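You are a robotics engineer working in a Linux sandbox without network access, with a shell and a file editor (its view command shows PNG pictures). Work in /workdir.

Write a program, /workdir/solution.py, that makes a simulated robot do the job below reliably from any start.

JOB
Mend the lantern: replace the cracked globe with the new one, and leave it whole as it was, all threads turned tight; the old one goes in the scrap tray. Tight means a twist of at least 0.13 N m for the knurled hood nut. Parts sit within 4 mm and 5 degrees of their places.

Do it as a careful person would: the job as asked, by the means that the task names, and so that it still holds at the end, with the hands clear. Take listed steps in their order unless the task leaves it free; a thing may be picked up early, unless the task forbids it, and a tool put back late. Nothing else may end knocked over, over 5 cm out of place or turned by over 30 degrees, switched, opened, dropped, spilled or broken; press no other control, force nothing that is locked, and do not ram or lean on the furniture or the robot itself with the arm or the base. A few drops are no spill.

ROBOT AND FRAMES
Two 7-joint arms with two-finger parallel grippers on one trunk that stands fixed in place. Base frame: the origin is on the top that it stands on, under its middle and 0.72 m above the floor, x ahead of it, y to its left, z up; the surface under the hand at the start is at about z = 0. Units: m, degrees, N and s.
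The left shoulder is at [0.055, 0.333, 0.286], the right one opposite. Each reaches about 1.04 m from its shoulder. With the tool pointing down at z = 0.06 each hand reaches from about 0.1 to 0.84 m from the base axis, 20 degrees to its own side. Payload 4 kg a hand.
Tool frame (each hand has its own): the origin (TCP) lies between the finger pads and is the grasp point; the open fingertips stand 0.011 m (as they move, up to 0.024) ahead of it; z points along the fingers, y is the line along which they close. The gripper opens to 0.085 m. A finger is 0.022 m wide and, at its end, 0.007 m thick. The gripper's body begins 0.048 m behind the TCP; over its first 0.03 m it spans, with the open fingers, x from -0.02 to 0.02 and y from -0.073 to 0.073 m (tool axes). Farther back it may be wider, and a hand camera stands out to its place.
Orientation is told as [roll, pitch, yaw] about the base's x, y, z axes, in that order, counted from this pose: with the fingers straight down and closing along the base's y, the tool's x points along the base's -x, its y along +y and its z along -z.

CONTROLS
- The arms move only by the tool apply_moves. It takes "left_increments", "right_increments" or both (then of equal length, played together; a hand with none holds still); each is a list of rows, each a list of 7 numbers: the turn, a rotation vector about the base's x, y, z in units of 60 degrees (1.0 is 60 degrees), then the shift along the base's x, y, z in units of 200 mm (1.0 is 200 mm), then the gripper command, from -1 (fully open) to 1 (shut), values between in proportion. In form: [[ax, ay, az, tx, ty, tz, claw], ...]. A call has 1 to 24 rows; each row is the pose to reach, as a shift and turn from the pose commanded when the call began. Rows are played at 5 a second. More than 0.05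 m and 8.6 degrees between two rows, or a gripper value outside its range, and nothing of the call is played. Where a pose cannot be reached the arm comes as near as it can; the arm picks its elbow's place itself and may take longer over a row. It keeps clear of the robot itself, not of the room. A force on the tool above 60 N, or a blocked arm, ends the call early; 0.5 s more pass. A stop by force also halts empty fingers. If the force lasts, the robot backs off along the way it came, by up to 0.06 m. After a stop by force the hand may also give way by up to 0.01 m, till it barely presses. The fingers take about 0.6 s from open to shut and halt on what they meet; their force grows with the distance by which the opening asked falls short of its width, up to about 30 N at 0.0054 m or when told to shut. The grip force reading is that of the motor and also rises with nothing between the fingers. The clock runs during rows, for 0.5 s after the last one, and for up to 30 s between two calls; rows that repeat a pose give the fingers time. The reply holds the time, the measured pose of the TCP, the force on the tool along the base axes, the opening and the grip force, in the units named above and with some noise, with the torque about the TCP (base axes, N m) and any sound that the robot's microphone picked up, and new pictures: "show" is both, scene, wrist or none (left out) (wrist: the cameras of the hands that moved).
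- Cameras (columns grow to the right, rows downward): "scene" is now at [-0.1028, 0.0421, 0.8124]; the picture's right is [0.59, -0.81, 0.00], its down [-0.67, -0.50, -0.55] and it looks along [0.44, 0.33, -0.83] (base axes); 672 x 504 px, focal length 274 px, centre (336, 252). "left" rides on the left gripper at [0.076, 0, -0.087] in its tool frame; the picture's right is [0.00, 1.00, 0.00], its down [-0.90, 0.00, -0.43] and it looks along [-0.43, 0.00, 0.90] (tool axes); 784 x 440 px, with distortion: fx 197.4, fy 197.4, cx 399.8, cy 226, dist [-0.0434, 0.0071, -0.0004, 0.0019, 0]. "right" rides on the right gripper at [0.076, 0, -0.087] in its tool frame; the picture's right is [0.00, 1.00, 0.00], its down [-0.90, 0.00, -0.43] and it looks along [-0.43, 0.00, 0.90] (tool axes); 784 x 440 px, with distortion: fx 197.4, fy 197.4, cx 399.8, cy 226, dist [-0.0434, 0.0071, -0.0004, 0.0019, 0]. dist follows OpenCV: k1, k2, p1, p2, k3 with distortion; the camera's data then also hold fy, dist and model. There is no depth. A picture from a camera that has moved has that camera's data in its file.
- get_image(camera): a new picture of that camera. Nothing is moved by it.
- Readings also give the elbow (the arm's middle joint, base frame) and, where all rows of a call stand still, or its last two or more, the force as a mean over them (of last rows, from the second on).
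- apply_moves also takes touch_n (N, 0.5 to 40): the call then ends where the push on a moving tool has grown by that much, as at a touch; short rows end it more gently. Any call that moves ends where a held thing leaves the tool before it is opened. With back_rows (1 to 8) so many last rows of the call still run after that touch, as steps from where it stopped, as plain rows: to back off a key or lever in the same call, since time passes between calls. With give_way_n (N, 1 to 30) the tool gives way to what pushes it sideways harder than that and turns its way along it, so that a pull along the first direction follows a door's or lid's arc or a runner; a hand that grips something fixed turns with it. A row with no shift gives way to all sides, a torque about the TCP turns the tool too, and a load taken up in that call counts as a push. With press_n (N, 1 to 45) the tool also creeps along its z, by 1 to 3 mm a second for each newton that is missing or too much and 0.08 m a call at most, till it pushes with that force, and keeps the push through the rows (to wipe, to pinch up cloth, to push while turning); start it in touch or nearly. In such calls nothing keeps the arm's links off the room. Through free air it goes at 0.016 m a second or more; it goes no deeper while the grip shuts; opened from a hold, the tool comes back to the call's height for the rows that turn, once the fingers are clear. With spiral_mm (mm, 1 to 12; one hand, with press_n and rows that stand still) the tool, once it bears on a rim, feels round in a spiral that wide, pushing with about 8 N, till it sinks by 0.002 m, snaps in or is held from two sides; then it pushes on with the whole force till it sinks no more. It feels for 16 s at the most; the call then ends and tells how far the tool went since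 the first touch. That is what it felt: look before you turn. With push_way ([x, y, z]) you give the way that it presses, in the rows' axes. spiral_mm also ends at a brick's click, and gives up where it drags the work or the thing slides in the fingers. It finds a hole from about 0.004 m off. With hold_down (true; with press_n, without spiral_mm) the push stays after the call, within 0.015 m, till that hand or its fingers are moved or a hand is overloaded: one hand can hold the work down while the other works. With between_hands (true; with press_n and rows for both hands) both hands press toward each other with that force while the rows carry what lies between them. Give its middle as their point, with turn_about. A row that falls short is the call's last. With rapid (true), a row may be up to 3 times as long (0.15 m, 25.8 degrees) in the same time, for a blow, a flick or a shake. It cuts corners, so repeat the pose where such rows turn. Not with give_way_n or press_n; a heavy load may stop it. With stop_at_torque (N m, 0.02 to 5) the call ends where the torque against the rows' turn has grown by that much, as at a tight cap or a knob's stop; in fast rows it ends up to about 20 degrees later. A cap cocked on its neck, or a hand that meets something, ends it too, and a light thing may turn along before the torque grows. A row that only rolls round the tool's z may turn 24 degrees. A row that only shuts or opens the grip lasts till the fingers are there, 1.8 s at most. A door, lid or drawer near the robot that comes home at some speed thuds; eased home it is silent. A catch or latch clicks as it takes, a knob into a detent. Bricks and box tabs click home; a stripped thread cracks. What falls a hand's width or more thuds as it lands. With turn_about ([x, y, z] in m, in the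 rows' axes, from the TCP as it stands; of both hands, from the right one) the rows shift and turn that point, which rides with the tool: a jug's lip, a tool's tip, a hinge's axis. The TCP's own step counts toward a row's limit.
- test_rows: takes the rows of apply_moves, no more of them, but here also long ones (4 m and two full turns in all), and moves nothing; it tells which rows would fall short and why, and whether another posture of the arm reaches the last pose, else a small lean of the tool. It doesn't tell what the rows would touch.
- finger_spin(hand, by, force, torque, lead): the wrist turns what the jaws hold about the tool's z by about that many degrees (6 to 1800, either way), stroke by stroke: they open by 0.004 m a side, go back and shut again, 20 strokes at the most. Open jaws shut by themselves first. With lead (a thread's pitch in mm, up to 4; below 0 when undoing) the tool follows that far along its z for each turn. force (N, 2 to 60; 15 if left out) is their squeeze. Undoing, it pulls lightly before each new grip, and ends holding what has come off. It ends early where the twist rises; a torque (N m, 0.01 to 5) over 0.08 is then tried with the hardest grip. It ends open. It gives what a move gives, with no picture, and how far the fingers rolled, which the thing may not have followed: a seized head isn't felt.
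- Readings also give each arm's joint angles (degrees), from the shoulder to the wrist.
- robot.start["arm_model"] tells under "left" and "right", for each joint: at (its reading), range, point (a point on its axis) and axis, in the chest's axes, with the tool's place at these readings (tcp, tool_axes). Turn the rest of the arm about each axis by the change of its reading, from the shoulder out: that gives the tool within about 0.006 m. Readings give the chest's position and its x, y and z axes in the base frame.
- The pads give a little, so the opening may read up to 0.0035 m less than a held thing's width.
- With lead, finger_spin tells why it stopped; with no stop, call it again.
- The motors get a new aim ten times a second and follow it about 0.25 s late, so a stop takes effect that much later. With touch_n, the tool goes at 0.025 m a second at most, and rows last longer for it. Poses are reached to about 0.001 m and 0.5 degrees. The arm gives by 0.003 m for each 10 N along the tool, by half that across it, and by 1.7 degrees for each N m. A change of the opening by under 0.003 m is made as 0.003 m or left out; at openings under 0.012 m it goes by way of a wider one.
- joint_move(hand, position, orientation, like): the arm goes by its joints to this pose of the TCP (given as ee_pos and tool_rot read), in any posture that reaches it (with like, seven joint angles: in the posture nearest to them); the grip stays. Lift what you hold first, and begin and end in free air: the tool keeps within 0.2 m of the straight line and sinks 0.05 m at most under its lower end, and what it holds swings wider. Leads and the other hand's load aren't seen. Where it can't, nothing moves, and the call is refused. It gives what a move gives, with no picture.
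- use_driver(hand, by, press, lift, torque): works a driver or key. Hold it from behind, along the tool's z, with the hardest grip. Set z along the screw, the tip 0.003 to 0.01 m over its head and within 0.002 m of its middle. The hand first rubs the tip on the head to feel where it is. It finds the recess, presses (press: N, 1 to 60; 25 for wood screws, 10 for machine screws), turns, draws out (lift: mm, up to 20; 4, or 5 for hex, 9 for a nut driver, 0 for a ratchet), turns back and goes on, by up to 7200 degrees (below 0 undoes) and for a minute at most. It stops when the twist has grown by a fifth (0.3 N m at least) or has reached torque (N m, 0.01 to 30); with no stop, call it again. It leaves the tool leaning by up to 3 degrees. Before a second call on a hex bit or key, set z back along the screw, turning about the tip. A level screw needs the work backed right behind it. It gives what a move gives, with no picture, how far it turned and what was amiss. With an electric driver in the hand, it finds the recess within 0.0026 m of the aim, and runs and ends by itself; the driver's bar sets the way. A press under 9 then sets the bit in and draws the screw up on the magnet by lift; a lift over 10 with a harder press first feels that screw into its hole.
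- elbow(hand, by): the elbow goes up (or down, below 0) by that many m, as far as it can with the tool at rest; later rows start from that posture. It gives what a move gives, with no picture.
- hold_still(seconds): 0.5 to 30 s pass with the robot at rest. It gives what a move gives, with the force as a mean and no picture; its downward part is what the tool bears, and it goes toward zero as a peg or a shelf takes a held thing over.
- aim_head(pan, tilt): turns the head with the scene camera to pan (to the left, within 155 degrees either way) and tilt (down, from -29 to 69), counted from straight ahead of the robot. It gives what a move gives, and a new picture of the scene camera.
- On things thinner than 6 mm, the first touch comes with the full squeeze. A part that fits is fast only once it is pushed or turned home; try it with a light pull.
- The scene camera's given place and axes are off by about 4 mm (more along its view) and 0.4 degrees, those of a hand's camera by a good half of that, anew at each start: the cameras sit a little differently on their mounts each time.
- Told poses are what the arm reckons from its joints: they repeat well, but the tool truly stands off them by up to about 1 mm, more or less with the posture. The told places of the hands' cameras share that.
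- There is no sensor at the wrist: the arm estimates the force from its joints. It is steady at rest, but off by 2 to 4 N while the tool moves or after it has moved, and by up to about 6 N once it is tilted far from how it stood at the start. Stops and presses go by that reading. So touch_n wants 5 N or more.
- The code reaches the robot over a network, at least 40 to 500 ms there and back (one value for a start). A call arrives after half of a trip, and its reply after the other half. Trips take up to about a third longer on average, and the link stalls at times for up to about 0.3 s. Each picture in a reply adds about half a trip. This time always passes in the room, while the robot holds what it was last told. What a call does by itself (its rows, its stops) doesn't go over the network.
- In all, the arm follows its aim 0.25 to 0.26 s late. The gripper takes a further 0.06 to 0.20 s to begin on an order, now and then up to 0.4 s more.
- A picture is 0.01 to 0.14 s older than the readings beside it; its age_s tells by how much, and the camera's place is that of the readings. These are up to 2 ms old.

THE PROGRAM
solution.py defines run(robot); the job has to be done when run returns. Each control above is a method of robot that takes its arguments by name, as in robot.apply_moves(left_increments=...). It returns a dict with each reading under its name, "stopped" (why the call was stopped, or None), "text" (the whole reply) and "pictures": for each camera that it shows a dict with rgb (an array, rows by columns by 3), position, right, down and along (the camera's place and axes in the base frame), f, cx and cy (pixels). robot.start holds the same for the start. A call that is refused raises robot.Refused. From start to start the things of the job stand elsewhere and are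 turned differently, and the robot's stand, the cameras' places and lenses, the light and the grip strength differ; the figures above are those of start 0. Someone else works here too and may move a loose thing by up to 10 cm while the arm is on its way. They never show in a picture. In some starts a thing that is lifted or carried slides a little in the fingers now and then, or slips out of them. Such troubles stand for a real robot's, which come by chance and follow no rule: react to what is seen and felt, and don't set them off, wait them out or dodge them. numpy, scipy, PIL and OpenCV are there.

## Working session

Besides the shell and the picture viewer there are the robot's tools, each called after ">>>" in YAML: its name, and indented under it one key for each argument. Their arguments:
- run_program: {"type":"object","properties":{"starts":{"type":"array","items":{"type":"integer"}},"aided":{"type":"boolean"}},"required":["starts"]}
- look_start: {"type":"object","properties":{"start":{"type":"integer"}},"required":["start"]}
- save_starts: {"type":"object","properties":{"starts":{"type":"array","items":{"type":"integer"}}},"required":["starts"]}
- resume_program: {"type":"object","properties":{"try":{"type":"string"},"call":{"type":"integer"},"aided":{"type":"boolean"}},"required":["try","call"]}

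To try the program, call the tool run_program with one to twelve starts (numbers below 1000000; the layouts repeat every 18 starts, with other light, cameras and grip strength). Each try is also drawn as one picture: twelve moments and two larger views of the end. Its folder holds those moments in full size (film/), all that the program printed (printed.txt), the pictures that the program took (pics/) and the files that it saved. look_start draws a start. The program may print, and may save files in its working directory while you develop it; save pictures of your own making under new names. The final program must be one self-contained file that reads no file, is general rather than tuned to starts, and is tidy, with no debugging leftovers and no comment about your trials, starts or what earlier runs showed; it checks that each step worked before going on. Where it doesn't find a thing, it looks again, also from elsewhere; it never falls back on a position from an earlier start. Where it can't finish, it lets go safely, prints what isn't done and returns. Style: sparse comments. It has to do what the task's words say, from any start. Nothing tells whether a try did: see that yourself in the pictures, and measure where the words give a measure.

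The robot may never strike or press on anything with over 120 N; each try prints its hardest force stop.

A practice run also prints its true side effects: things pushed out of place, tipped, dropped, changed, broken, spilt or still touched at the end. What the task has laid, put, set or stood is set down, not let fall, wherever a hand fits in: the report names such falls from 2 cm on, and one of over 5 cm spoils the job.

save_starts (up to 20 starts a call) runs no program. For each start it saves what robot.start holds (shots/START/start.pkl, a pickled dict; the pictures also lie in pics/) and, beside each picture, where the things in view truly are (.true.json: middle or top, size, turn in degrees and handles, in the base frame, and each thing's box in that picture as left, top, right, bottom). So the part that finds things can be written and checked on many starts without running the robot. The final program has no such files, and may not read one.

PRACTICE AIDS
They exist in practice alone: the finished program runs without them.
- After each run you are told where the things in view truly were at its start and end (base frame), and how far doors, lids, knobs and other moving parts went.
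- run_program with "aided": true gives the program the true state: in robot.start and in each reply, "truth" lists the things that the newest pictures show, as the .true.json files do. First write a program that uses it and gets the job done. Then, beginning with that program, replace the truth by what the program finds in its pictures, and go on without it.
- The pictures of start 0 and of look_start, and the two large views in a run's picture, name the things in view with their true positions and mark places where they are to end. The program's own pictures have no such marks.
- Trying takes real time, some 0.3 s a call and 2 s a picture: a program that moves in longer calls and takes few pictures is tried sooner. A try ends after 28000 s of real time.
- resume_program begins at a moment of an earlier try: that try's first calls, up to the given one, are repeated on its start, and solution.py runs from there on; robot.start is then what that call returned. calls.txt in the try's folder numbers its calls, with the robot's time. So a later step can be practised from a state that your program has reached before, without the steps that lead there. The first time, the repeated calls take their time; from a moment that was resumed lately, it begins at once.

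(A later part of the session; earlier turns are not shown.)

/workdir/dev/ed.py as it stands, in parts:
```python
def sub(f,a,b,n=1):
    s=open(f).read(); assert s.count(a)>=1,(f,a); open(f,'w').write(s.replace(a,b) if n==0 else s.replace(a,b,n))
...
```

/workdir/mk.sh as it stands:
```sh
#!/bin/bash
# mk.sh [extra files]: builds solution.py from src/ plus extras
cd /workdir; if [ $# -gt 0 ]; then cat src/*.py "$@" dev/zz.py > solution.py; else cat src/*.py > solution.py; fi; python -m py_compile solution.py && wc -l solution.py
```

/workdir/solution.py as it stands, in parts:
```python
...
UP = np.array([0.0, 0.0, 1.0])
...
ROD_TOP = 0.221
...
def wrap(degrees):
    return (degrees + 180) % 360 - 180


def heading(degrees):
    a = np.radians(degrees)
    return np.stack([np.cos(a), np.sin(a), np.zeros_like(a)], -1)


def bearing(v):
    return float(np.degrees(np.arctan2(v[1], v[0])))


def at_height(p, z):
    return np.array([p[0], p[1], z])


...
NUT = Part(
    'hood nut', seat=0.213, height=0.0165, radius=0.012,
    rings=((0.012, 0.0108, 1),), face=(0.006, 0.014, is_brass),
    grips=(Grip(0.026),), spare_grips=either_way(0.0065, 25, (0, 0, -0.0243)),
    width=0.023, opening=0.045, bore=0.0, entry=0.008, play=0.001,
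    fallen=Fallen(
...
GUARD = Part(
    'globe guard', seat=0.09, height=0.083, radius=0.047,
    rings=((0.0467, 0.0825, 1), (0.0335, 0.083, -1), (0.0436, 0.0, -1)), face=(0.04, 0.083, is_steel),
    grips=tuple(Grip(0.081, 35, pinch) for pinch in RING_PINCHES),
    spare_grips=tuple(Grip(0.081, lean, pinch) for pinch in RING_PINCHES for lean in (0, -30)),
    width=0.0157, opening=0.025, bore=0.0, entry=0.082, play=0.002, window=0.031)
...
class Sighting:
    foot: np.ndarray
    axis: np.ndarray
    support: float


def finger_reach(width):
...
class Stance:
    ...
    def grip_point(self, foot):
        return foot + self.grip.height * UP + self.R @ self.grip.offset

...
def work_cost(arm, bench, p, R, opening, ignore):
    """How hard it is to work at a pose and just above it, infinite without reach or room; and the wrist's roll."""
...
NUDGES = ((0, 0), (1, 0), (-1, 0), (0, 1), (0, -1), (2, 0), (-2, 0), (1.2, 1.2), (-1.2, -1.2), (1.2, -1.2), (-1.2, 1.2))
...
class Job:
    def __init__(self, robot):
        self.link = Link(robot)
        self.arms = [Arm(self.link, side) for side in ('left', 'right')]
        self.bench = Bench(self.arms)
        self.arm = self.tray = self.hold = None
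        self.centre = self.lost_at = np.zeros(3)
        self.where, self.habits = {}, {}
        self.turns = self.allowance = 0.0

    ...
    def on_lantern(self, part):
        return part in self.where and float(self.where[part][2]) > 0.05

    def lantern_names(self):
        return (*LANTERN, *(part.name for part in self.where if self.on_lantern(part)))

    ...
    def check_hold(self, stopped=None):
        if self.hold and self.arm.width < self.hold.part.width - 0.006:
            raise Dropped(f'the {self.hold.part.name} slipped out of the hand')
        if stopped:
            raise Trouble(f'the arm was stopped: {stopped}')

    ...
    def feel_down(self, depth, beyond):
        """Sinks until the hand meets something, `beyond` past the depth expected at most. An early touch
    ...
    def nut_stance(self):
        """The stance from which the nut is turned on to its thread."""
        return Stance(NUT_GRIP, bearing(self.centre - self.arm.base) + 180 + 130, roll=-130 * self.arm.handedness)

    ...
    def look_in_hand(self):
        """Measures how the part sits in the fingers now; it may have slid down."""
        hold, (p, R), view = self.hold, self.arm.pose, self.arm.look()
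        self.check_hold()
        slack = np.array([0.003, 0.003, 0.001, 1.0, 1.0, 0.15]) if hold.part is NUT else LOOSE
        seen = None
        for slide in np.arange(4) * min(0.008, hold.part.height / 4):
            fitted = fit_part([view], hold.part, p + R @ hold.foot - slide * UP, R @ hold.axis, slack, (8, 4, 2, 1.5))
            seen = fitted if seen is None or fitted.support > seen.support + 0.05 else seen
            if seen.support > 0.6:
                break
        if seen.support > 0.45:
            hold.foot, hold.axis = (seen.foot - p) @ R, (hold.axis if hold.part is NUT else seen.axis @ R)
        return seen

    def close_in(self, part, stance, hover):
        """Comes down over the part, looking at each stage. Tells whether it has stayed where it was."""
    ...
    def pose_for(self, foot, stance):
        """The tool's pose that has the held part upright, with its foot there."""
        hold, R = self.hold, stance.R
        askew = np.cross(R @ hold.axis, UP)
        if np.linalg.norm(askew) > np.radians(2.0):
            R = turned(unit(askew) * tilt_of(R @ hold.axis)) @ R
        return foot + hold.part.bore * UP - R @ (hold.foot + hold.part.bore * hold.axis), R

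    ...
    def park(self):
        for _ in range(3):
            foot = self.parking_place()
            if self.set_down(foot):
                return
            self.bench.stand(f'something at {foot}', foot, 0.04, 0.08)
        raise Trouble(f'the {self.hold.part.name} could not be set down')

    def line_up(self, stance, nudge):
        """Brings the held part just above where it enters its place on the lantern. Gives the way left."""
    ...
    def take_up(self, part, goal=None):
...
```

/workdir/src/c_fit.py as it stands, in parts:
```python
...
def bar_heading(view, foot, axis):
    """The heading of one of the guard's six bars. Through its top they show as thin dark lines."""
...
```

```bash
cd /workdir && sed -n 430,860p src/f_job.py
```

```text
                if within > 0.1 or self.on_lantern(part):
                    self.hunt(part, foot)
                return False
            self.note(part, seen)
            if dist(seen, foot) > slack:
                return False
        return True

    def close_on(self, part, p, R, hover):
        """Sinks to a pose from `hover` above it and shuts the fingers. Tells whether they hold the part."""
        arm = self.arm
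        arm.settle(p + hover * UP, R, 0.001)
        short = self.feel_down(arm.p[2] - p[2], 0)
        if short is None or short < 0.0015:
            arm.grip(part.width - SQUEEZE)
            if abs(arm.width - part.width) < 0.004:
                return True
            arm.grip(part.opening)
        arm.rise(hover + 0.02)
        return False

    def pick(self, part, goal):
        tried = []
        for _ in range(8):
            stance = self.stance_to_take(part, self.where[part], goal, tried[2:])
            tried.append(stance)
            hover = 0.04 if stance.grip.lean else 0.03
            if self.close_in(part, stance, hover):
                foot = self.where[part]
                if self.close_on(part, stance.grip_point(foot), stance.R, hover):
                    self.remember(part, foot, stance)
                    return self.take_hold(part, stance.grip, foot)
        raise Trouble(f'the {part.name} could not be picked up')

    def pose_for(self, foot, stance):
        """The tool's pose that has the held part upright, with its foot there."""
        hold, R = self.hold, stance.R
        askew = np.cross(R @ hold.axis, UP)
        if np.linalg.norm(askew) > np.radians(2.0):
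            R = turned(unit(askew) * tilt_of(R @ hold.axis)) @ R
        return foot + hold.part.bore * UP - R @ (hold.foot + hold.part.bore * hold.axis), R

    def let_go(self, foot):
        part, self.hold = self.hold.part, None
        self.arm.grip(part.opening)
        self.note(part, foot)
        self.arm.rise(0.04, step=0.01)

    def pose_over(self, foot, stance):
        return self.pose_for(at_height(foot, self.carry_height(foot)), stance)

    def set_down(self, foot):
        """Stands the held part on the bench or in the tray."""
        stance = self.stance_to_put(foot)
        if stance is None:
            return False
        self.carry(*self.pose_over(foot, stance))
        self.look_in_hand()
        self.check_hold(self.arm.line(*self.pose_over(foot, stance)))
        short = self.feel_down(self.held_foot()[2] - foot[2], 0.012)
        if short is not None and short < 0.012:
            self.remember(self.hold.part, foot, stance)
            self.let_go(foot)
            return True
        self.arm.rise(0.03)
        return False

    def open_places(self, part, near):
        """Free places within reach, some way apart from each other, best first."""
        places = []
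        for foot in self.bench.free_places(part, near):
            if 0.24 < dist(foot, self.arm.base) < 0.72 and all(dist(foot, other) > 0.06 for other in places):
                places.append(foot)
                yield foot

    def parking_place(self):
        """A free place that the held part gets to with ease and at little risk, out of the globes' ways."""
        part, base, begin, options = self.hold.part, self.arm.base, self.lifted_pose(), []
        ends = [self.tray] + ([self.where[NEW_GLOBE]] if NEW_GLOBE in self.where else [])
        lanes = np.vstack([np.linspace(self.centre, end, 12) for end in ends])
        for foot in self.open_places(part, self.held_foot()):
            cost, stance = np.inf, self.stance_to_put(foot)
            if stance and (stance.grip in part.grips or self.stances(part, foot, part.grips)):
                end = self.pose_over(foot, stance)
                risk, way = self.low_way(begin, end)
                cost = 2 * stance.cost + (60 if way is None and self.route(begin, end) is not None else risk)
            in_lane = max(0, 0.06 + part.radius - min(dist(foot, spot) for spot in lanes))
            by_lantern = max(0, 0.15 + part.radius - dist(foot, self.centre))
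            by_mast = max(0, 0.2 - np.linalg.norm(np.linspace(base, foot, 12), axis=1).min())
            options.append((cost + 500 * in_lane * part.height + 40 * by_lantern + 50 * by_mast, foot))
            if len(options) > 24 or (len(options) > 11 and min(cost for cost, _ in options) < 10):
                break
        cost, foot = min(options, key=lambda option: option[0], default=(np.inf, None))
        if cost == np.inf:
            raise Trouble(f'there is no free place for the {part.name}')
        return foot

    def park(self):
        for _ in range(3):
            foot = self.parking_place()
            if self.set_down(foot):
                return
            self.bench.stand(f'something at {foot}', foot, 0.04, 0.08)
        raise Trouble(f'the {self.hold.part.name} could not be set down')

    def line_up(self, stance, nudge):
        """Brings the held part just above where it enters its place on the lantern. Gives the way left."""
        part = self.hold.part
        aside = part.play * (nudge[0] * heading(stance.yaw) + nudge[1] * heading(stance.yaw + 90))
        above = part.entry + 0.004
        self.arm.settle(*self.pose_for(self.centre + aside + (part.seat + above) * UP, stance), within=0.4 * part.play)
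        self.check_hold()
        return (self.arm.p + self.arm.R @ self.hold.foot)[2] - part.seat

    def bring_over(self, stance):
        """Takes the held part over the rod and down to where it enters its place."""
        arm, part = self.arm, self.hold.part
        if dist(self.held_foot(), self.centre) > 0.04:
            self.carry(*self.pose_for(self.centre + OVER_ROD * UP, stance))
        else:
            self.lift()
        self.look_in_hand()
        p, R = self.pose_for(self.centre + (ROD_TOP + 0.015) * UP, stance)
        self.check_hold(arm.line(p, R))
        drop = ROD_TOP + 0.015 - (part.seat + part.entry + 0.01)
        if drop > 0.003 and arm.line(p - drop * UP, R, step=0.005, touch_n=8):
            self.check_hold()

    def off_seat(self, part):
        """How far to the side of its place the part stands, or None if it is not seen there."""
        seat = at_height(self.centre, part.seat)
        rim = (*part.rings[0][:2], 0) if part is BAFFLE else part.rings[0]
        seen = fit_part([self.arm.look()], replace(part, rings=(rim, part.rings[1])), seat)
        return at_height(seen.foot - seat, 0) if seen.support > 0.3 else None

    def sits_well(self, part):
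        off = self.off_seat(part)
        return off is not None and np.linalg.norm(off) < 0.003

    def true_up(self):
        """Shifts the held part, which stands loosely in its place, to the very middle. Needs a view from above."""
        for _ in range(3):
            off = self.off_seat(self.hold.part)
            if off is None or not 0.001 < np.linalg.norm(off) < 0.005:
                return
            self.check_hold(self.arm.line(self.arm.p - off + 0.005 * UP, step=0.002))
            self.feel_down(0.005, 0.004)

    def seat(self):
        """Lowers the held part into its place on the lantern."""
        part = self.hold.part
        stance = self.stance_to_put(at_height(self.centre, part.seat))
        if stance is None:
            return False
        self.bring_over(stance)
        for nudge in NUDGES:
            short = self.feel_down(self.line_up(stance, nudge), 0.006)
            if short is not None and short < 0.0025:
                if part in (NEW_GLOBE, GUARD) and stance.grip.lean > 0:
                    self.true_up()
                self.let_go(at_height(self.centre, part.seat))
                return True
            self.arm.line(self.pose_for(self.centre + (part.seat + part.entry + 0.004) * UP, stance)[0], step=0.008)
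            self.look_in_hand()
            if short is None:
                break
        return False

    # Parts that have fallen over

    def cost_at(self, part, pose):
        return work_cost(self.arm, self.bench, *pose, part.opening, (part.name, 'tray'))[0]

    def turning_cost(self, lie):
        around = np.r_[lie.middle, 1.5 * lie.part.radius][None]
        if self.bench.gaps(around, (lie.part.name,)).min() < 0.01 or self.bench.from_edge(lie.middle) < 0.08:
            return np.inf
        return sum(self.cost_at(lie.part, pose) for pose in lie.turning_poses())

    def take_fallen(self, lie, grip):
        p, R = lie.pose(grip)
        part = replace(lie.part, width=lie.part.height) if abs(R[:, 1] @ lie.axis) > 0.7 else lie.part
        self.travel(p + 0.05 * UP, R, part.opening)
        if not self.close_on(part, p, R, 0.05):
            raise Trouble(f'the fallen {part.name} could not be picked up')
        self.take_hold(part, None, lie.foot, lie.axis)

    def lay_down(self):
        """Lowers the held part on to what is under it, however it is turned. Gives the place."""
        self.check_hold()
        arm, part = self.arm, self.hold.part
        rims = arm.p + self.hold.spheres()[:, :3] @ arm.R.T
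        self.feel_down(rims[:, 2].min(), 0.012)
        self.hold = None
        arm.grip(part.opening)
        arm.rise(0.05, step=0.01)
        return rims.mean(0)

    def turn_up(self, lie):
        """Gives a fallen part a quarter turn, just high enough for its rim to swing clear."""
        _, (p, R) = lie.turning_poses()
        self.take_fallen(lie, lie.part.fallen.turning_grip)
        self.check_hold(self.arm.rise(lie.part.radius + 0.01, step=0.008))
        self.check_hold(self.arm.line(p + 0.025 * UP, R))
        return self.lay_down()

    def shift(self, lies):
        """Moves a fallen part, as it lies, to where the hand has room to turn it up."""
        part = lies[0].part
        ways = [(lie, grip) for lie in lies for grip in part.fallen.grips]
        lie, grip = min(ways, key=lambda way: self.cost_at(part, way[0].pose(way[1])) + abs(way[1].lean) / 60)
        goals = []
        for place in islice(self.open_places(replace(part, radius=0.06), lie.middle), 16):
            for goal in (lie.moved(place, turn) for turn in range(0, 360, 30)):
                p, R = goal.pose(grip)
                cost = self.turning_cost(goal) + self.cost_at(part, (p, R)) + 3 * dist(place, lie.middle)
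                goals += [(cost, (p + 0.025 * UP, R))] if cost < np.inf else []
        if not goals or self.cost_at(part, lie.pose(grip)) == np.inf:
            raise Trouble(f'the hand has no room to stand the {part.name} up')
        self.take_fallen(lie, grip)
        goals = sorted(goals, key=lambda goal: goal[0])[:20]
        _, end = min(goals, key=lambda goal: 4 * goal[0] + self.low_way(self.lifted_pose(), goal[1])[0])
        self.carry(*end)
        return self.lay_down()

    def stand_up(self, part, place):
        """Looks closely at a part that may have fallen over and moves it till it stands. Gives its foot, or None."""
        for _ in range(6):
            self.lost_at = place = at_height(place, 0)
            self.bench.stand(part.name, place, 1.5 * part.radius, 2 * part.radius)
            views = list(self.views_round(place, 0.15 + 4 * part.radius))
            seen = find_any_way_up(views, part, place, self.bench) if views else None
            if seen is None or seen.support < 0.35:
                return None
            if seen.axis[2] > 0.9:
                return at_height(seen.foot, 0)
            lies = lies_of(part, seen)
            lie = min(lies, key=self.turning_cost)
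            place = self.turn_up(lie) if self.turning_cost(lie) < np.inf else self.shift(lies)
        return None

    # The nut

    def over_nut(self, lift, turn):
        """Centres the open fingers on the nut, which stands `lift` above its seat."""
        arm, p = self.arm, self.centre + (NUT.seat + NUT_GRIP.height + lift) * UP
        R = self.upright(p, turn)
        if dist(arm.p, p) < 0.005 and arm.p[2] < 0.26:
            arm.grip(NUT.opening)
            arm.rise(0.025)
            arm.swing(p + 0.025 * UP, R)
        else:
            self.travel(p + 0.025 * UP, R, NUT.opening)
        self.measure_hood()
        arm.settle(at_height(self.centre, p[2] + 0.012), R)
        arm.rise(p[2] - arm.p[2], step=0.004)

    def pinch_nut(self):
        self.arm.grip(NUT.width - SQUEEZE)
        if abs(self.arm.width - NUT.width) > 0.004:
            raise Dropped('the hood nut is not between the fingers')

    def nut_comes_away(self):
        """Pulls lightly; the hand rises only if the nut is off its thread."""
        arm, height = self.arm, self.arm.p[2]
        arm.rise(0.003, step=0.001)
        if arm.p[2] - height > 0.0013:
            return True
        arm.rise(-0.003, step=0.001)
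        return False

    def unscrew(self):
        arm, turns = self.arm, 0.0
        self.over_nut(self.where[NUT][2] - NUT.seat + 0.0005, -STROKE / 2)
        while turns < 12:
            self.pinch_nut()
            self.check_hold(arm.roll(STROKE, lift=PITCH * STROKE / 360))
            turns += STROKE / 360
            if self.nut_comes_away():
                self.turns = max(self.turns, turns)
                return self.take_hold(NUT, NUT_GRIP, arm.p - NUT_GRIP.height * UP)
            arm.grip(0.035)
            self.check_hold(arm.roll(-STROKE))
        raise Trouble('the hood nut did not come off')

    def start_thread(self):
        """Sets the held nut on the rod and turns it on until a light pull shows that it holds."""
        arm, stance = self.arm, self.nut_stance()
        self.bring_over(stance)
        for nudge in NUDGES:
            short = self.feel_down(self.line_up(stance, nudge) - 0.006, 0.005)
            if short is None:
                return False
            if short < 0.0013 + self.allowance:
                self.check_hold(arm.roll(-264, press_n=5))
                arm.rise(0.0015)
                if not self.nut_comes_away():
                    self.hold = None
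                    self.note(NUT, self.centre + NUT.seat * UP)
                    return True
                arm.rise(0.006)
                arm.roll(264)
            else:
                arm.rise(0.004)
            self.look_in_hand()
        self.allowance += 0.002
        return False

    def tighten(self):
        """Runs the nut down; it is tight when the twist rises and a second try moves it no further."""
        arm, turns = self.arm, 264 / 360
        self.over_nut(0.0058, STROKE / 2)
        while turns + STROKE / 360 < min(self.turns, 7) - 1.5:
            self.pinch_nut()
            stopped = arm.roll(-STROKE, lift=-PITCH * STROKE / 360, stop_at_torque=0.3)
            arm.grip(0.035)
            if stopped:
                break
            arm.roll(STROKE)
            turns += STROKE / 360
        was_tight = False
        self.over_nut(max(0.006 - turns * PITCH, 0) + 0.0005, 75)
        for _ in range(20):
            rolled, why = arm.spin(150, torque=0.2)
            turns += rolled / 360
            tight = 'rose to the torque' in why
            if tight and was_tight and rolled < 30:
                return turns > 4
            was_tight = tight
            arm.roll(wrap(bearing(self.upright(self.centre)[:, 1]) - bearing(arm.R[:, 1])) + 75)
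        return False

    # The steps

    def take_up(self, part, goal=None):
        if part is NUT and dist(self.where[NUT], self.centre) < 0.004:
            self.unscrew()
        else:
            self.pick(part, goal)
        if goal is not None and self.hold.grip not in part.grips:
            self.park()
            self.pick(part, goal)

    def put_aside(self, part):
        self.take_up(part)
        self.park()
        return True

    def scrap(self, part):
        self.measure_tray()
        self.take_up(part, self.tray)
        if not self.set_down(self.tray):
            return False
        self.measure_tray()
        if self.sight(part, self.where[part], 0.01) is None:
            self.hunt(part, self.tray)
        return dist(self.where[part], self.tray) < 0.035

    def put_on(self, part):
        if part is NUT:
            self.travel(self.centre + 0.265 * UP, self.upright(self.centre), NUT.opening)
            self.measure_hood()
        elif not self.on_lantern(part):
            self.measure_rod()
        self.take_up(part, at_height(self.centre, part.seat))
        if part is NUT:
            return self.start_thread() and self.tighten()
        return self.seat() and self.sits_well(part)

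    def empty_hand(self):
        if self.hold and self.hold.grip is None:
            self.lay_down()
        elif self.hold:
            self.check_hold()
            self.park()

    def back_away(self, part):
        """Notes the loss of a part that slipped out and lifts the hand clear of it."""
        self.lost_at, self.hold = self.held_foot() if self.hold else self.centre, None
        self.forget(part)
        self.arm.grip(part.opening)
        self.arm.rise(max(0.02, 0.3 - self.arm.p[2]), step=0.015)
        self.arm.grip(0.06)

    def step(self, action, part):
        """Tries a step until it has worked; a part that slips out is found and taken up again."""
        setbacks = []
        while len(setbacks) < 10 and sum(not isinstance(setback, Dropped) for setback in setbacks) < 4:
            try:
                self.empty_hand()
                if part not in self.where:
                    self.hunt(part, self.lost_at)
                elif setbacks:
                    self.follow_lantern(list(self.views_round(self.centre)))
                if action(part):
                    return
                setbacks.append(Trouble(f'the {part.name} did not go into its place'))
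            except Dropped as setback:
                setbacks.append(setback)
                with suppress(Trouble):
                    self.back_away(part)
            except Trouble as setback:
                setbacks.append(setback)
        raise setbacks[-1]

    def withdraw(self):
        """Sets down what is still held and takes the hand clear."""
        for let_go in (self.empty_hand, self.lay_down):
            if self.hold:
                with suppress(Trouble):
                    let_go()
        self.arm.rise(max(0.02, 0.36 - self.arm.p[2]))


def run(robot):
    job = Job(robot)
    steps = [(job.put_aside, part, f'take off the {part.name}') for part in (NUT, HOOD, BAFFLE, GUARD)]
    steps += [(job.scrap, OLD_GLOBE, 'put the cracked globe in the scrap tray')]
    steps += [(job.put_on, part, f'put on the {part.name}') for part in (NEW_GLOBE, GUARD, BAFFLE, HOOD)]
    steps += [(job.put_on, NUT, 'screw the hood nut tight')]
    try:
        job.survey()
        while steps:
            job.step(*steps[0][:2])
            steps.pop(0)
        print('The lantern is mended.')
    except Trouble as trouble:
        print(f'Stopped, because {trouble}. Not done: {", ".join(words for _, _, words in steps)}.')
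    if job.arm:
        with suppress(Trouble):
            job.withdraw()
```

```bash
cd /workdir && cat dev/ed.py && cat dev/dbg.py && cat dev/zz.py && cat dev/health.py | head -40
```

```text
def sub(f,a,b,n=1):
    s=open(f).read(); assert s.count(a)>=1,(f,a); open(f,'w').write(s.replace(a,b) if n==0 else s.replace(a,b,n))
def between(f,a,b,new):
    s=open(f).read(); i=s.index(a); k=s.index(b,i) if b else len(s); open(f,'w').write(s[:i]+new+s[k:])
c='src/c_fit.py'; e='src/e_bench.py'; j='src/f_job.py'; h='src/a_head.py'; d='src/d_arm.py'; b='src/b_view.py'
import pickle, time
T0 = time.time()
np.set_printoptions(precision=2, suppress=True, linewidth=200)
_call = Link.call
MOUNT = [np.zeros(6)]
LOG = open('log.txt', 'w', buffering=1)
VERBOSE = [False]
TRUTH, SEEN = {}, {}
def _logged(self, control, **a):
    r = _call(self, control, **a)
    self.n = getattr(self, 'n', 0) + 1
    if control == 'get_image':
        cam = a['camera']; rd = self.readings
        d = dict(pic=r['pictures'][cam], truth=r.get('truth'))
        if cam != 'scene':
            d.update(p=np.array(rd[cam + '_ee_pos']), w=rd[cam + '_grip_width'], R=Rotation.from_euler('xyz', rd[cam + '_tool_rot'], degrees=True).as_matrix() @ FINGERS_DOWN)
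        d['mount'] = MOUNT[0]
        pickle.dump(d, open(f'{self.n:03d}.pkl', 'wb'))
    if control == 'aim_head':
        pickle.dump(dict(pic=r['pictures']['scene'], truth=r.get('truth')), open(f'{self.n:03d}s.pkl', 'wb'))
    for t in r.get('truth') or []:
        if 'centre' not in t or 'tilt' not in t: continue
        now = (t['centre'], t['yaw'], t['tilt']); TRUTH[t['name']] = t
        old = SEEN.setdefault(t['name'], now)
        if np.abs(np.subtract(old[0], now[0])).max() > 0.0012 or abs(old[2] - now[2]) > 1:
            print(f"   #{self.n} T {t['name']} {t['centre']} yaw {t['yaw']} tilt {t['tilt']}", file=LOG); SEEN[t['name']] = now
    if control not in ('test_rows', 'get_image', 'aim_head'):
        ex = [l[:200].replace('the force on the tool changed by as much as was asked', 'TOUCH').split('; the commanded')[0] for l in r['text'].split('\n') if not l.startswith(('left_', 'right_', 'time', 'chest', 'head', 'truth', 'left joints', 'right joints', 'hardest', 'stops so'))]
        side = a.get('hand') or ('right' if 'right_increments' in a else 'left')
        if True:
            g = lambda k: np.array(r[f'{side}_{k}'])
            print(f"#{self.n} [{r['time']:.0f}] {control[:5]} {side[0]} p={(g('ee_pos')*1000).round(1).tolist()} r={r[side+'_tool_rot']} F={r[side+'_force']} Tz={g('torque')[2]} w={g('grip_width')*1000:.1f} q={g('joint angles').round().astype(int).tolist()}".replace(', ', ','), *ex, file=LOG)
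        if control != 'elbow' and 'rose to the torque' not in r['text'] and (VERBOSE[0] or any(w in r['text'] for w in ('heard', 'reach', 'left the', 'blocked')) or (r['stopped'] and 'as much as was asked' not in r['stopped'] and 'torque grew' not in r['stopped'])): print(f"#{self.n} [{r['time']:.0f}]", *ex)
    return r
Link.call = _logged
def tr(link, *names):
    for t in link.readings.get('truth') or []:
        if t['name'] in names: print('    T', t['name'], t['centre'], t['yaw'], t['tilt'], t['foot_top_z'])

def _fmt(x):
    if isinstance(x, Part): return x.name
    if isinstance(x, Sighting): return f'<{(x.foot*1000).round(1).tolist()} t{tilt_of(x.axis):.1f} s{x.support:.2f}>'
    if isinstance(x, np.ndarray): return str((x * 1000).round(1).tolist()) if x.size == 3 else '..'
    if isinstance(x, Stance): return f'St({x.yaw:.0f},{x.grip.lean},{np.sign(x.grip.offset[1]):.0f})'
    if isinstance(x, float): return f'{x:.4f}'
    if isinstance(x, (tuple, list)): return '(' + ','.join(map(_fmt, x[:3])) + ')'
    return 'V' if isinstance(x, View) else str(x)[:30]
def _wrap(name, loud):
    f = getattr(Job, name)
    def g(self, *a, **k):
        r = f(self, *a, **k)
        extra = ''
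        if name == 'look_in_hand': extra = f' foot {_fmt(self.hold.foot)} ax {np.degrees(self.hold.axis).round(1).tolist()}'
        if name in ('measure_rod', 'over_nut', 'survey', 'follow_lantern'): extra = ' C ' + _fmt(self.centre)
        if name == 'calibrate': MOUNT[0] = self.arm.mount; extra = f' mount {(self.arm.mount * [1e3, 1e3, 1e3, 1, 1, 1]).round(2).tolist()}'
        if name in ('hunt',): extra = ' at ' + _fmt(self.where[a[0]]); loud_ = True
        if name == 'measure_tray': extra = ' ' + _fmt(self.tray)
        if name == 'survey':
            extra += f' tray {_fmt(self.tray)} globe {_fmt(self.where[NEW_GLOBE])}'
            pickle.dump((self.bench.ground, self.bench.room, self.bench.clutter.data), open('map.pk', 'wb'))
        line = f"#{self.link.n} [{self.link.readings['time']:.0f}] {name}({','.join(map(_fmt, a))}) -> {_fmt(r)}{extra}".replace(', ', ',')
        print(line, file=LOG)
        if loud or name == 'hunt' or (name in ('put_on', 'scrap') and not r): print(line)
        return r
    setattr(Job, name, g)
if 'Job' in globals():
    for _n in 'off_seat calibrate follow_lantern close_in sight measure_rod stance_to_take look_in_hand feel_down over_nut set_down sits_well line_up pick seat start_thread hunt unscrew nut_comes_away'.split(): _wrap(_n, False)
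    for _n in 'survey put_aside scrap put_on back_away measure_tray parking_place'.split(): _wrap(_n, False)
    _wrap('tighten', True)

def _ti(self, *a):
    Exception.__init__(self, *a); print('TROUBLE', *a, file=LOG); a != ('on purpose',) and print('TROUBLE', *a)
Trouble.__init__ = _ti


_run = run
def run(robot):
    import traceback
    try:
        _run(robot)
    except Exception as e:
        traceback.print_exc(file=LOG)
        print('CRASH', repr(e), [(f.name, f.lineno) for f in traceback.extract_tb(e.__traceback__) if f.name not in ('g', 'run')][-5:])
import glob,re,sys,numpy as np
for f in sorted(sum((glob.glob(f'/workdir/runs/{p}*/log.txt') for p in sys.argv[1:]),[])):
    L=open(f).read().split('\n'); o=[]; held=''
    offs=[]
    for l in L:
        n=(re.match(r'\s*#(\d+)',l) or [0,''])[1]
        m=re.search(r'\] pick\(([^,)]*)',l)
        if m: held=m[1][:7]
        if 'unscrew()' in l: held='nut'
        m=re.search(r'line_up\(St\(.*?\),\((.*?)\)\)',l)
        if m and m[1]!='0,0': o.append(f'{n}:nudge {held}({m[1]})')
        m=re.search(r'look_in_hand.* t([\d.]+) s([\d.]+)>',l)
        if m and (float(m[2])<.45 or float(m[1])>3): o.append(f'{n}:lih {held} t{m[1]} s{m[2]}')
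        if re.search(r'(sight|off_seat)\(.*-> None',l): o.append(f'{n}:none '+re.search(r'\((.{6})',l)[1])
        m=re.search(r'off_seat\((new globe|globe guard)\) -> (\[.*\])',l)
        if m: offs.append(m[1][0]+f'{np.linalg.norm(eval(m[2])):.1f}')
        m=re.search(r' F=(\[.*?\])',l)
        if m and np.linalg.norm(eval(m[1]))>11: o.append(f'{n}:F{np.linalg.norm(eval(m[1])):.0f}')
        if re.search(r'(seat|set_down|start_thread|sits_well)\(.*-> False',l): o.append(f'{n}:'+l.split('] ')[1][:14])
    sp=[re.search(r'rolled:? ?(-?[\d.]+)',l) for l in L if ' finge ' in l]
    print(f.split('/')[-2][9:],' '.join(offs),'| spins',[round(float(s[1])) for s in sp if s][-4:],'|',', '.join(o)[:330])
```

```bash
cd /workdir && python - <<'EOF'
exec(open('/workdir/dev/ed.py').read())
sub(j,'''    axis: np.ndarray

    def spheres(self):''','''    axis: np.ndarray
    bar: np.ndarray = None   # the guard's: where one of its bars stands

    def spheres(self):''')
sub(j,"self.arm = self.tray = self.hold = None","self.arm = self.tray = self.hold = self.bars = None")
sub(j,'''(hold.axis if hold.part is NUT else seen.axis @ R)
''','''(hold.axis if hold.part is NUT else seen.axis @ R)
            if hold.part is GUARD:
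                hold.bar = heading(bar_heading(view, seen.foot, seen.axis)) @ R
''')
sub(j,'''    def bring_over(self, stance):
        """Takes the held part over the rod and down to where it enters its place."""
''','''    def bars_as_before(self, stance):
        """The stance, turned if need be so that the held guard's bars come to stand where they stood."""
        if self.hold.bar is None or self.bars is None:
            return stance
        off = wrap(6 * (self.bars - bearing(stance.R @ self.hold.bar))) / 6
        for turn in (off, off - 60 * np.sign(off)) if abs(off) > 3 else ():
            other = replace(stance, yaw=stance.yaw + turn)
            p = other.grip_point(at_height(self.centre, GUARD.seat))
            if work_cost(self.arm, self.bench, p, other.R, GUARD.opening, self.lantern_names())[0] < stance.cost + 2:
                return other
        return stance

    def bring_over(self, stance):
        """Takes the held part over the rod and down to where it enters its place. Gives the stance it ends in."""
''')
sub(j,'''        self.look_in_hand()
        p, R = self.pose_for(self.centre + (ROD_TOP + 0.015) * UP, stance)
''','''        self.look_in_hand()
        stance = self.bars_as_before(stance)
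        p, R = self.pose_for(self.centre + (ROD_TOP + 0.015) * UP, stance)
''')
sub(j,'''step=0.005, touch_n=8):
            self.check_hold()
''','''step=0.005, touch_n=8):
            self.check_hold()
        return stance
''')
sub(j,'''        self.bring_over(stance)
        for nudge in NUDGES:
            short = self.feel_down(self.line_up(stance, nudge), 0.006)''','''        stance = self.bring_over(stance)
        for nudge in NUDGES:
            short = self.feel_down(self.line_up(stance, nudge), 0.006)''')
sub(j,'''        arm, stance = self.arm, self.nut_stance()
        self.bring_over(stance)
''','''        arm, stance = self.arm, self.bring_over(self.nut_stance())
''')
sub(j,'''        self.take_up(part)
        self.park()
        return True
''','''        seated = self.on_lantern(part)
        self.take_up(part)
        hold, R = self.hold, self.arm.R
        self.park()
        if seated and hold.bar is not None:
            self.bars = bearing(R @ hold.bar)
        return True
''')
sub('dev/dbg.py',"'off_seat calibrate","'bars_as_before off_seat calibrate")
EOF
./mk.sh dev/dbg.py; awk 'length>120' src/*.py; python -m pyflakes solution.py 2>/dev/null | head
for f in runs/0{25,26,28,30,31,32,40}_start*; do [ -f $f/log.txt ] && python - "$f" <<'EOF'
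import sys,re
L=open(sys.argv[1]+'/log.txt').read()
g=re.findall(r'T globe guard (\[.*?\]) yaw (\S+)',L)
if g:
    pass
EOF
done; grep -h "T globe guard" runs/040_start349/log.txt | sed -n '1p;$p'
```

```text
1893 solution.py
   #151 T globe guard [0.254, 0.353, 0.152] yaw -135.0 tilt 0
   #254 T globe guard [0.253, 0.353, 0.132] yaw -117.0 tilt 1
```

>>> run_program:
  starts: [349,205,39,350,351,352,353,354,355,356,357,358]
  aided: true

```text
start 349: the program ran to its end; ended at 811 s after 376 calls; force stops 0; side effects: none; picture: runs/041_start349/film.png
truly, at the start (base frame, m): globe middle [0.105, 0.122, 0.039], turned 74.0 degrees; globe guard middle [0.255, 0.354, 0.132], turned -135.0 degrees; lantern hood middle [0.255, 0.354, 0.195], turned -135.0 degrees; knurled hood nut middle [0.255, 0.354, 0.221], turned -135.0 degrees; cracked globe middle [0.255, 0.354, 0.129], turned -135.0 degrees; scrap top [0.453, 0.58, 0.004], turned -135.0 degrees; lantern leaflet middle [0.407, 0.115, 0.133], turned -138.0 degrees
truly, at the end (base frame, m): globe middle [0.256, 0.354, 0.129], turned 161.0 degrees; globe guard middle [0.254, 0.353, 0.132], turned -135.0 degrees; lantern hood middle [0.255, 0.354, 0.195], turned -134.0 degrees; knurled hood nut middle [0.254, 0.353, 0.221], turned 91.0 degrees; cracked globe middle [0.453, 0.58, 0.043], turned -132.0 degrees; scrap top [0.453, 0.58, 0.004], turned -135.0 degrees; storm lantern middle [0.256, 0.355, 0.11], turned -135.0 degrees; lantern leaflet middle [0.407, 0.115, 0.133], turned -138.0 degrees
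#375 [809] tighten() -> True
The lantern is mended.

start 205: the program ran to its end; ended at 852 s after 380 calls; force stops 0; side effects: none; picture: runs/041_start205/film.png
truly, at the start (base frame, m): globe middle [0.105, 0.122, 0.039], turned 74.0 degrees; globe guard middle [0.255, 0.354, 0.132], turned -135.0 degrees; lantern hood middle [0.255, 0.354, 0.195], turned -135.0 degrees; knurled hood nut middle [0.255, 0.354, 0.221], turned -135.0 degrees; cracked globe middle [0.255, 0.354, 0.129], turned -135.0 degrees; scrap top [0.453, 0.58, 0.004], turned -135.0 degrees; lantern leaflet middle [0.407, 0.115, 0.133], turned -138.0 degrees; storm lantern middle [0.256, 0.355, 0.11], turned -135.0 degrees
truly, at the end (base frame, m): globe middle [0.254, 0.354, 0.129], turned 159.0 degrees; globe guard middle [0.252, 0.353, 0.132], turned -136.0 degrees; lantern hood middle [0.253, 0.353, 0.195], turned -134.0 degrees; knurled hood nut middle [0.254, 0.353, 0.221], turned 91.0 degrees; cracked globe middle [0.451, 0.579, 0.043], turned -130.0 degrees; scrap top [0.453, 0.58, 0.004], turned -135.0 degrees; storm lantern middle [0.255, 0.355, 0.11], turned -135.0 degrees; lantern leaflet middle [0.407, 0.115, 0.133], turned -138.0 degrees
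#379 [849] tighten() -> True
The lantern is mended.

start 39: the program ran to its end; ended at 1164 s after 550 calls; force stops 0; side effects: none; picture: runs/041_start39/film.png
truly, at the start (base frame, m): globe middle [0.153, 0.168, 0.039], turned 96.0 degrees; globe guard middle [0.255, 0.283, 0.132], turned -135.0 degrees; lantern hood middle [0.255, 0.283, 0.195], turned -135.0 degrees; knurled hood nut middle [0.255, 0.283, 0.221], turned -135.0 degrees; cracked globe middle [0.255, 0.283, 0.129], turned -135.0 degrees; scrap top [0.453, 0.509, 0.004], turned -135.0 degrees; lantern leaflet middle [0.396, -0.018, 0.133], turned -126.0 degrees; storm lantern middle [0.256, 0.285, 0.11], turned -135.0 degrees
truly, at the end (base frame, m): globe middle [0.257, 0.282, 0.129], turned 19.0 degrees; globe guard middle [0.255, 0.281, 0.132], turned -139.0 degrees; lantern hood middle [0.256, 0.282, 0.195], turned -139.0 degrees; knurled hood nut middle [0.256, 0.282, 0.221], turned 76.0 degrees; cracked globe middle [0.451, 0.509, 0.043], turned -109.0 degrees; scrap top [0.453, 0.509, 0.004], turned -135.0 degrees; storm lantern middle [0.257, 0.284, 0.11], turned -135.0 degrees; lantern leaflet middle [0.396, -0.018, 0.133], turned -126.0 degrees
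#206 [421] heard: thud stopped in row 8 (left hand): the held thing left the tool
TROUBLE the new globe slipped out of the hand
#320 [674] hunt(new globe,[189.6,209.3,134.4]) -> None at [433.0,697.0,0.0]
#410 [817] stopped in row 1 (left hand): the held thing left the tool
TROUBLE the heat baffle slipped out of the hand
#424 [839] hunt(heat baffle,[674.2,282.8,22.5]) -> None at [675.4,282.8,0.0]
#549 [1163] tighten() -> True
The lantern is mended.

start 350: the program ran to its end; ended at 766 s after 381 calls; force stops 0; side effects: none; picture: runs/041_start350/film.png
truly, at the start (base frame, m): globe middle [0.194, 0.154, 0.039], turned 111.0 degrees; globe guard middle [0.212, -0.042, 0.132], turned 135.0 degrees; lantern hood middle [0.212, -0.042, 0.195], turned 135.0 degrees; knurled hood nut middle [0.212, -0.042, 0.221], turned 135.0 degrees; cracked globe middle [0.212, -0.042, 0.129], turned 135.0 degrees; scrap top [0.438, -0.24, 0.004], turned 135.0 degrees; storm lantern middle [0.214, -0.044, 0.11], turned 135.0 degrees
truly, at the end (base frame, m): globe middle [0.212, -0.044, 0.129], turned 88.0 degrees; globe guard middle [0.212, -0.044, 0.132], turned 130.0 degrees; lantern hood middle [0.211, -0.043, 0.195], turned 137.0 degrees; knurled hood nut middle [0.212, -0.043, 0.221], turned -12.0 degrees; cracked globe middle [0.436, -0.24, 0.043], turned 116.0 degrees; scrap top [0.438, -0.24, 0.004], turned 135.0 degrees; storm lantern middle [0.214, -0.045, 0.11], turned 134.0 degrees
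#380 [764] tighten() -> True
The lantern is mended.

start 351: the program ran to its end; ended at 1078 s after 486 calls; force stops 0; side effects: none; picture: runs/041_start351/film.png
truly, at the start (base frame, m): globe middle [0.201, 0.166, 0.039], turned -116.0 degrees; globe guard middle [0.212, -0.042, 0.132], turned 135.0 degrees; lantern hood middle [0.212, -0.042, 0.195], turned 135.0 degrees; knurled hood nut middle [0.212, -0.042, 0.221], turned 135.0 degrees; cracked globe middle [0.212, -0.042, 0.129], turned 135.0 degrees; scrap top [0.438, -0.241, 0.004], turned 135.0 degrees; storm lantern middle [0.214, -0.044, 0.11], turned 135.0 degrees; scrap tray middle [0.438, -0.241, 0.015], turned 135.0 degrees
truly, at the end (base frame, m): globe middle [0.213, -0.042, 0.129], turned -138.0 degrees; globe guard middle [0.212, -0.041, 0.132], turned 133.0 degrees; lantern hood middle [0.212, -0.042, 0.195], turned 137.0 degrees; knurled hood nut middle [0.212, -0.042, 0.221], turned 55.0 degrees; cracked globe middle [0.438, -0.24, 0.043], turned 115.0 degrees; scrap top [0.438, -0.241, 0.004], turned 135.0 degrees; storm lantern middle [0.214, -0.044, 0.11], turned 135.0 degrees
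#97 [257] stopped in row 14 (right hand): the held thing left the tool
TROUBLE the hood nut slipped out of the hand
#132 [329] hunt(hood nut,[348.7,-331.5,48.3]) -> None at [311.0,-299.9,0.0]
#367 [769] stopped in row 4 (right hand): the held thing left the tool
TROUBLE the hood nut slipped out of the hand
#403 [844] hunt(hood nut,[373.5,-380.7,19.5]) -> None at [374.9,-381.3,0.0]
#485 [1076] tighten() -> True
The lantern is mended.

start 352: the program ran to its end; ended at 1096 s after 442 calls; force stops 0; side effects: none; picture: runs/041_start352/film.png
truly, at the start (base frame, m): globe middle [0.463, 0.301, 0.039], turned 56.0 degrees; globe guard middle [0.311, 0.142, 0.132], turned 45.0 degrees; lantern hood middle [0.311, 0.142, 0.195], turned 45.0 degrees; knurled hood nut middle [0.311, 0.142, 0.221], turned 45.0 degrees; cracked globe middle [0.311, 0.142, 0.129], turned 45.0 degrees; scrap top [0.113, -0.085, 0.004], turned 45.0 degrees; lantern leaflet middle [0.353, 0.543, 0.133], turned 54.0 degrees; storm lantern middle [0.309, 0.14, 0.11], turned 45.0 degrees
truly, at the end (base frame, m): globe middle [0.311, 0.141, 0.129], turned 2.0 degrees; globe guard middle [0.31, 0.141, 0.132], turned 42.0 degrees; lantern hood middle [0.312, 0.141, 0.195], turned 41.0 degrees; knurled hood nut middle [0.311, 0.142, 0.221], turned -138.0 degrees; cracked globe middle [0.112, -0.082, 0.043], turned -21.0 degrees; scrap top [0.113, -0.085, 0.004], turned 45.0 degrees; storm lantern middle [0.309, 0.14, 0.11], turned 43.0 degrees
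#135 [344] stopped in row 4 (left hand): the held thing left the tool
TROUBLE the heat baffle slipped out of the hand
#152 [374] hunt(heat baffle,[311.4,141.4,230.4]) -> None at [310.0,142.2,173.0]
#264 [625] stopped in row 4 (left hand): the held thing left the tool
TROUBLE the globe guard slipped out of the hand
#281 [658] hunt(globe guard,[309.5,5.7,106.9]) -> None at [340.0,-49.1,0.0]
#441 [1093] tighten() -> True
The lantern is mended.

start 353: the program ran to its end; ended at 555 s after 225 calls; force stops 0; side effects: none; picture: runs/041_start353/film.png
truly, at the start (base frame, m): globe middle [0.125, 0.147, 0.039], turned 74.0 degrees; globe guard middle [0.255, 0.283, 0.132], turned -135.0 degrees; lantern hood middle [0.255, 0.283, 0.195], turned -135.0 degrees; knurled hood nut middle [0.255, 0.283, 0.221], turned -135.0 degrees; cracked globe middle [0.255, 0.283, 0.129], turned -135.0 degrees; scrap top [0.453, 0.509, 0.004], turned -135.0 degrees; lantern leaflet middle [0.341, -0.003, 0.133], turned -120.0 degrees; storm lantern middle [0.256, 0.285, 0.11], turned -135.0 degrees
truly, at the end (base frame, m): globe middle [0.311, 0.501, 0.052], turned -169.0 degrees; globe guard middle [0.635, 0.563, 0.042], turned -91.0 degrees; heat baffle middle [0.554, 0.303, 0.018], turned -115.0 degrees; lantern hood middle [0.634, 0.403, 0.018], turned -114.0 degrees; knurled hood nut middle [0.475, 0.302, 0.008], turned 111.0 degrees; cracked globe middle [0.452, 0.508, 0.043], turned -109.0 degrees; scrap top [0.453, 0.509, 0.004], turned -135.0 degrees; scrap tray middle [0.453, 0.509, 0.015], turned -135.0 degrees; storm lantern middle [0.256, 0.285, 0.11], turned -135.0 degrees
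#203 [478] left hand out of reach, approached as far as the arm can: row 18 (row 18: joint 6 at its end (1 is at the shoulder); short by 0.015 m and 0.0 degrees)
TROUBLE the left arm fell short of a pose
#207 [504] left hand out of reach, approached as far as the arm can: row 5 (row 5: joint 1 at its end (1 is at the shoulder); short by 0.025 m and 5.0 degrees)
TROUBLE the left arm fell short of a pose
#211 [514] left hand out of reach, approached as far as the arm can: row 1 (row 1: joint 1, 6 at its end (1 is at the shoulder); short by 0.02 m and 0.0 degrees)
TROUBLE the left arm fell short of a pose
#214 [523] left hand out of reach, approached as far as the arm can: row 1 (row 1: joint 1, 6 at its end (1 is at the shoulder); short by 0.02 m and 0.0 degrees)
TROUBLE the left arm fell short of a pose
Stopped, because the left arm fell short of a pose. Not done: put on the new globe, put on the globe guard, put on the heat baffle, put on the hood, screw the hood nut tight.
#217 [533] left hand out of reach, approached as far as the arm can: row 1 (row 1: joint 1, 6 at its end (1 is at the shoulder); short by 0.021 m and 0.0 degrees)
TROUBLE the left arm fell short of a pose
#225 [555] left hand out of reach, approached as far as the arm can: row 10 (row 10: joint 1, 6 at its end (1 is at the shoulder); short by 0.02 m and 0.0 degrees)
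TROUBLE the left arm fell short of a pose

start 354: the program ran to its end; ended at 780 s after 381 calls; force stops 0; side effects: none; picture: runs/041_start354/film.png
truly, at the start (base frame, m): globe middle [0.514, 0.32, 0.039], turned -109.0 degrees; globe guard middle [0.311, 0.141, 0.132], turned 45.0 degrees; lantern hood middle [0.311, 0.141, 0.195], turned 45.0 degrees; knurled hood nut middle [0.311, 0.141, 0.221], turned 45.0 degrees; cracked globe middle [0.311, 0.141, 0.129], turned 45.0 degrees; scrap top [0.113, -0.085, 0.004], turned 45.0 degrees; storm lantern middle [0.309, 0.14, 0.11], turned 45.0 degrees
truly, at the end (base frame, m): globe middle [0.31, 0.139, 0.129], turned -165.0 degrees; globe guard middle [0.31, 0.139, 0.132], turned 42.0 degrees; lantern hood middle [0.311, 0.14, 0.195], turned 44.0 degrees; knurled hood nut middle [0.31, 0.14, 0.221], turned -89.0 degrees; cracked globe middle [0.113, -0.082, 0.043], turned -17.0 degrees; scrap top [0.113, -0.085, 0.004], turned 45.0 degrees; storm lantern middle [0.309, 0.138, 0.11], turned 45.0 degrees
#380 [778] tighten() -> True
The lantern is mended.

start 355: the program ran to its end; ended at 874 s after 424 calls; force stops 0; side effects: none; picture: runs/041_start355/film.png
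truly, at the start (base frame, m): globe middle [0.478, 0.337, 0.039], turned 114.0 degrees; globe guard middle [0.382, 0.212, 0.132], turned 45.0 degrees; lantern hood middle [0.382, 0.212, 0.195], turned 45.0 degrees; knurled hood nut middle [0.382, 0.212, 0.221], turned 45.0 degrees; cracked globe middle [0.382, 0.212, 0.129], turned 45.0 degrees; scrap top [0.184, -0.014, 0.004], turned 45.0 degrees; lantern leaflet middle [0.28, 0.576, 0.133], turned 46.0 degrees; storm lantern middle [0.38, 0.21, 0.11], turned 45.0 degrees; scrap tray middle [0.184, -0.014, 0.015], turned 45.0 degrees
truly, at the end (base frame, m): globe middle [0.382, 0.212, 0.129], turned 113.0 degrees; globe guard middle [0.382, 0.21, 0.132], turned 44.0 degrees; lantern hood middle [0.382, 0.213, 0.195], turned 48.0 degrees; knurled hood nut middle [0.382, 0.212, 0.221], turned -128.0 degrees; cracked globe middle [0.186, -0.012, 0.043], turned -38.0 degrees; scrap top [0.184, -0.014, 0.004], turned 45.0 degrees; storm lantern middle [0.38, 0.21, 0.11], turned 45.0 degrees
#179 [379] stopped in row 6 (left hand): the held thing left the tool
TROUBLE the cracked globe slipped out of the hand
#198 [409] hunt(cracked globe,[382.1,211.4,165.6]) -> None at [381.4,213.2,90.0]
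#423 [872] tighten() -> True
The lantern is mended.

start 356: the program ran to its end; ended at 878 s after 384 calls; force stops 0; side effects: none; picture: runs/041_start356/film.png
truly, at the start (base frame, m): globe middle [0.123, 0.169, 0.039], turned -58.0 degrees; globe guard middle [0.255, 0.283, 0.132], turned -135.0 degrees; lantern hood middle [0.255, 0.283, 0.195], turned -135.0 degrees; knurled hood nut middle [0.255, 0.283, 0.221], turned -135.0 degrees; cracked globe middle [0.255, 0.283, 0.129], turned -135.0 degrees; scrap top [0.453, 0.509, 0.004], turned -135.0 degrees; lantern leaflet middle [0.364, -0.035, 0.133], turned -126.0 degrees; storm lantern middle [0.256, 0.285, 0.11], turned -135.0 degrees
truly, at the end (base frame, m): globe middle [0.256, 0.283, 0.129], turned 2.0 degrees; globe guard middle [0.255, 0.283, 0.132], turned -137.0 degrees; lantern hood middle [0.255, 0.283, 0.195], turned -135.0 degrees; knurled hood nut middle [0.254, 0.283, 0.221], turned 72.0 degrees; cracked globe middle [0.452, 0.509, 0.043], turned -107.0 degrees; scrap top [0.453, 0.509, 0.004], turned -135.0 degrees; storm lantern middle [0.256, 0.284, 0.11], turned -136.0 degrees; lantern leaflet middle [0.364, -0.035, 0.133], turned -126.0 degrees
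#383 [876] tighten() -> True
The lantern is mended.

start 357: the program ran to its end; ended at 870 s after 379 calls; force stops 0; side effects: none; picture: runs/041_start357/film.png
truly, at the start (base frame, m): globe middle [0.506, 0.204, 0.039], turned -22.0 degrees; globe guard middle [0.311, 0.141, 0.132], turned 45.0 degrees; lantern hood middle [0.311, 0.141, 0.195], turned 45.0 degrees; knurled hood nut middle [0.311, 0.141, 0.221], turned 45.0 degrees; cracked globe middle [0.311, 0.141, 0.129], turned 45.0 degrees; scrap top [0.113, -0.085, 0.004], turned 45.0 degrees; storm lantern middle [0.309, 0.14, 0.11], turned 45.0 degrees; lantern leaflet middle [0.356, 0.571, 0.133], turned 51.0 degrees
truly, at the end (base frame, m): globe middle [0.312, 0.141, 0.129], turned -54.0 degrees; globe guard middle [0.311, 0.14, 0.132], turned 40.0 degrees; lantern hood middle [0.311, 0.14, 0.195], turned 43.0 degrees; knurled hood nut middle [0.311, 0.141, 0.221], turned -89.0 degrees; cracked globe middle [0.113, -0.083, 0.043], turned -21.0 degrees; scrap top [0.113, -0.085, 0.004], turned 45.0 degrees; storm lantern middle [0.309, 0.139, 0.11], turned 45.0 degrees
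#378 [868] tighten() -> True
The lantern is mended.

start 358: the program ran to its end; ended at 820 s after 388 calls; force stops 0; side effects: none; picture: runs/041_start358/film.png
truly, at the start (base frame, m): globe middle [0.463, 0.192, 0.039], turned -117.0 degrees; globe guard middle [0.311, 0.141, 0.132], turned 45.0 degrees; lantern hood middle [0.311, 0.141, 0.195], turned 45.0 degrees; knurled hood nut middle [0.311, 0.141, 0.221], turned 45.0 degrees; cracked globe middle [0.311, 0.141, 0.129], turned 45.0 degrees; scrap top [0.113, -0.085, 0.004], turned 45.0 degrees; storm lantern middle [0.309, 0.14, 0.11], turned 45.0 degrees; lantern leaflet middle [0.313, 0.582, 0.133], turned 51.0 degrees; scrap tray middle [0.113, -0.085, 0.015], turned 45.0 degrees
truly, at the end (base frame, m): globe middle [0.312, 0.141, 0.129], turned -104.0 degrees; globe guard middle [0.312, 0.141, 0.132], turned 42.0 degrees; lantern hood middle [0.312, 0.14, 0.195], turned 44.0 degrees; knurled hood nut middle [0.311, 0.141, 0.221], turned -86.0 degrees; cracked globe middle [0.113, -0.083, 0.043], turned -21.0 degrees; scrap top [0.113, -0.085, 0.004], turned 45.0 degrees; storm lantern middle [0.31, 0.139, 0.11], turned 45.0 degrees
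#387 [818] tighten() -> True
The lantern is mended.
```

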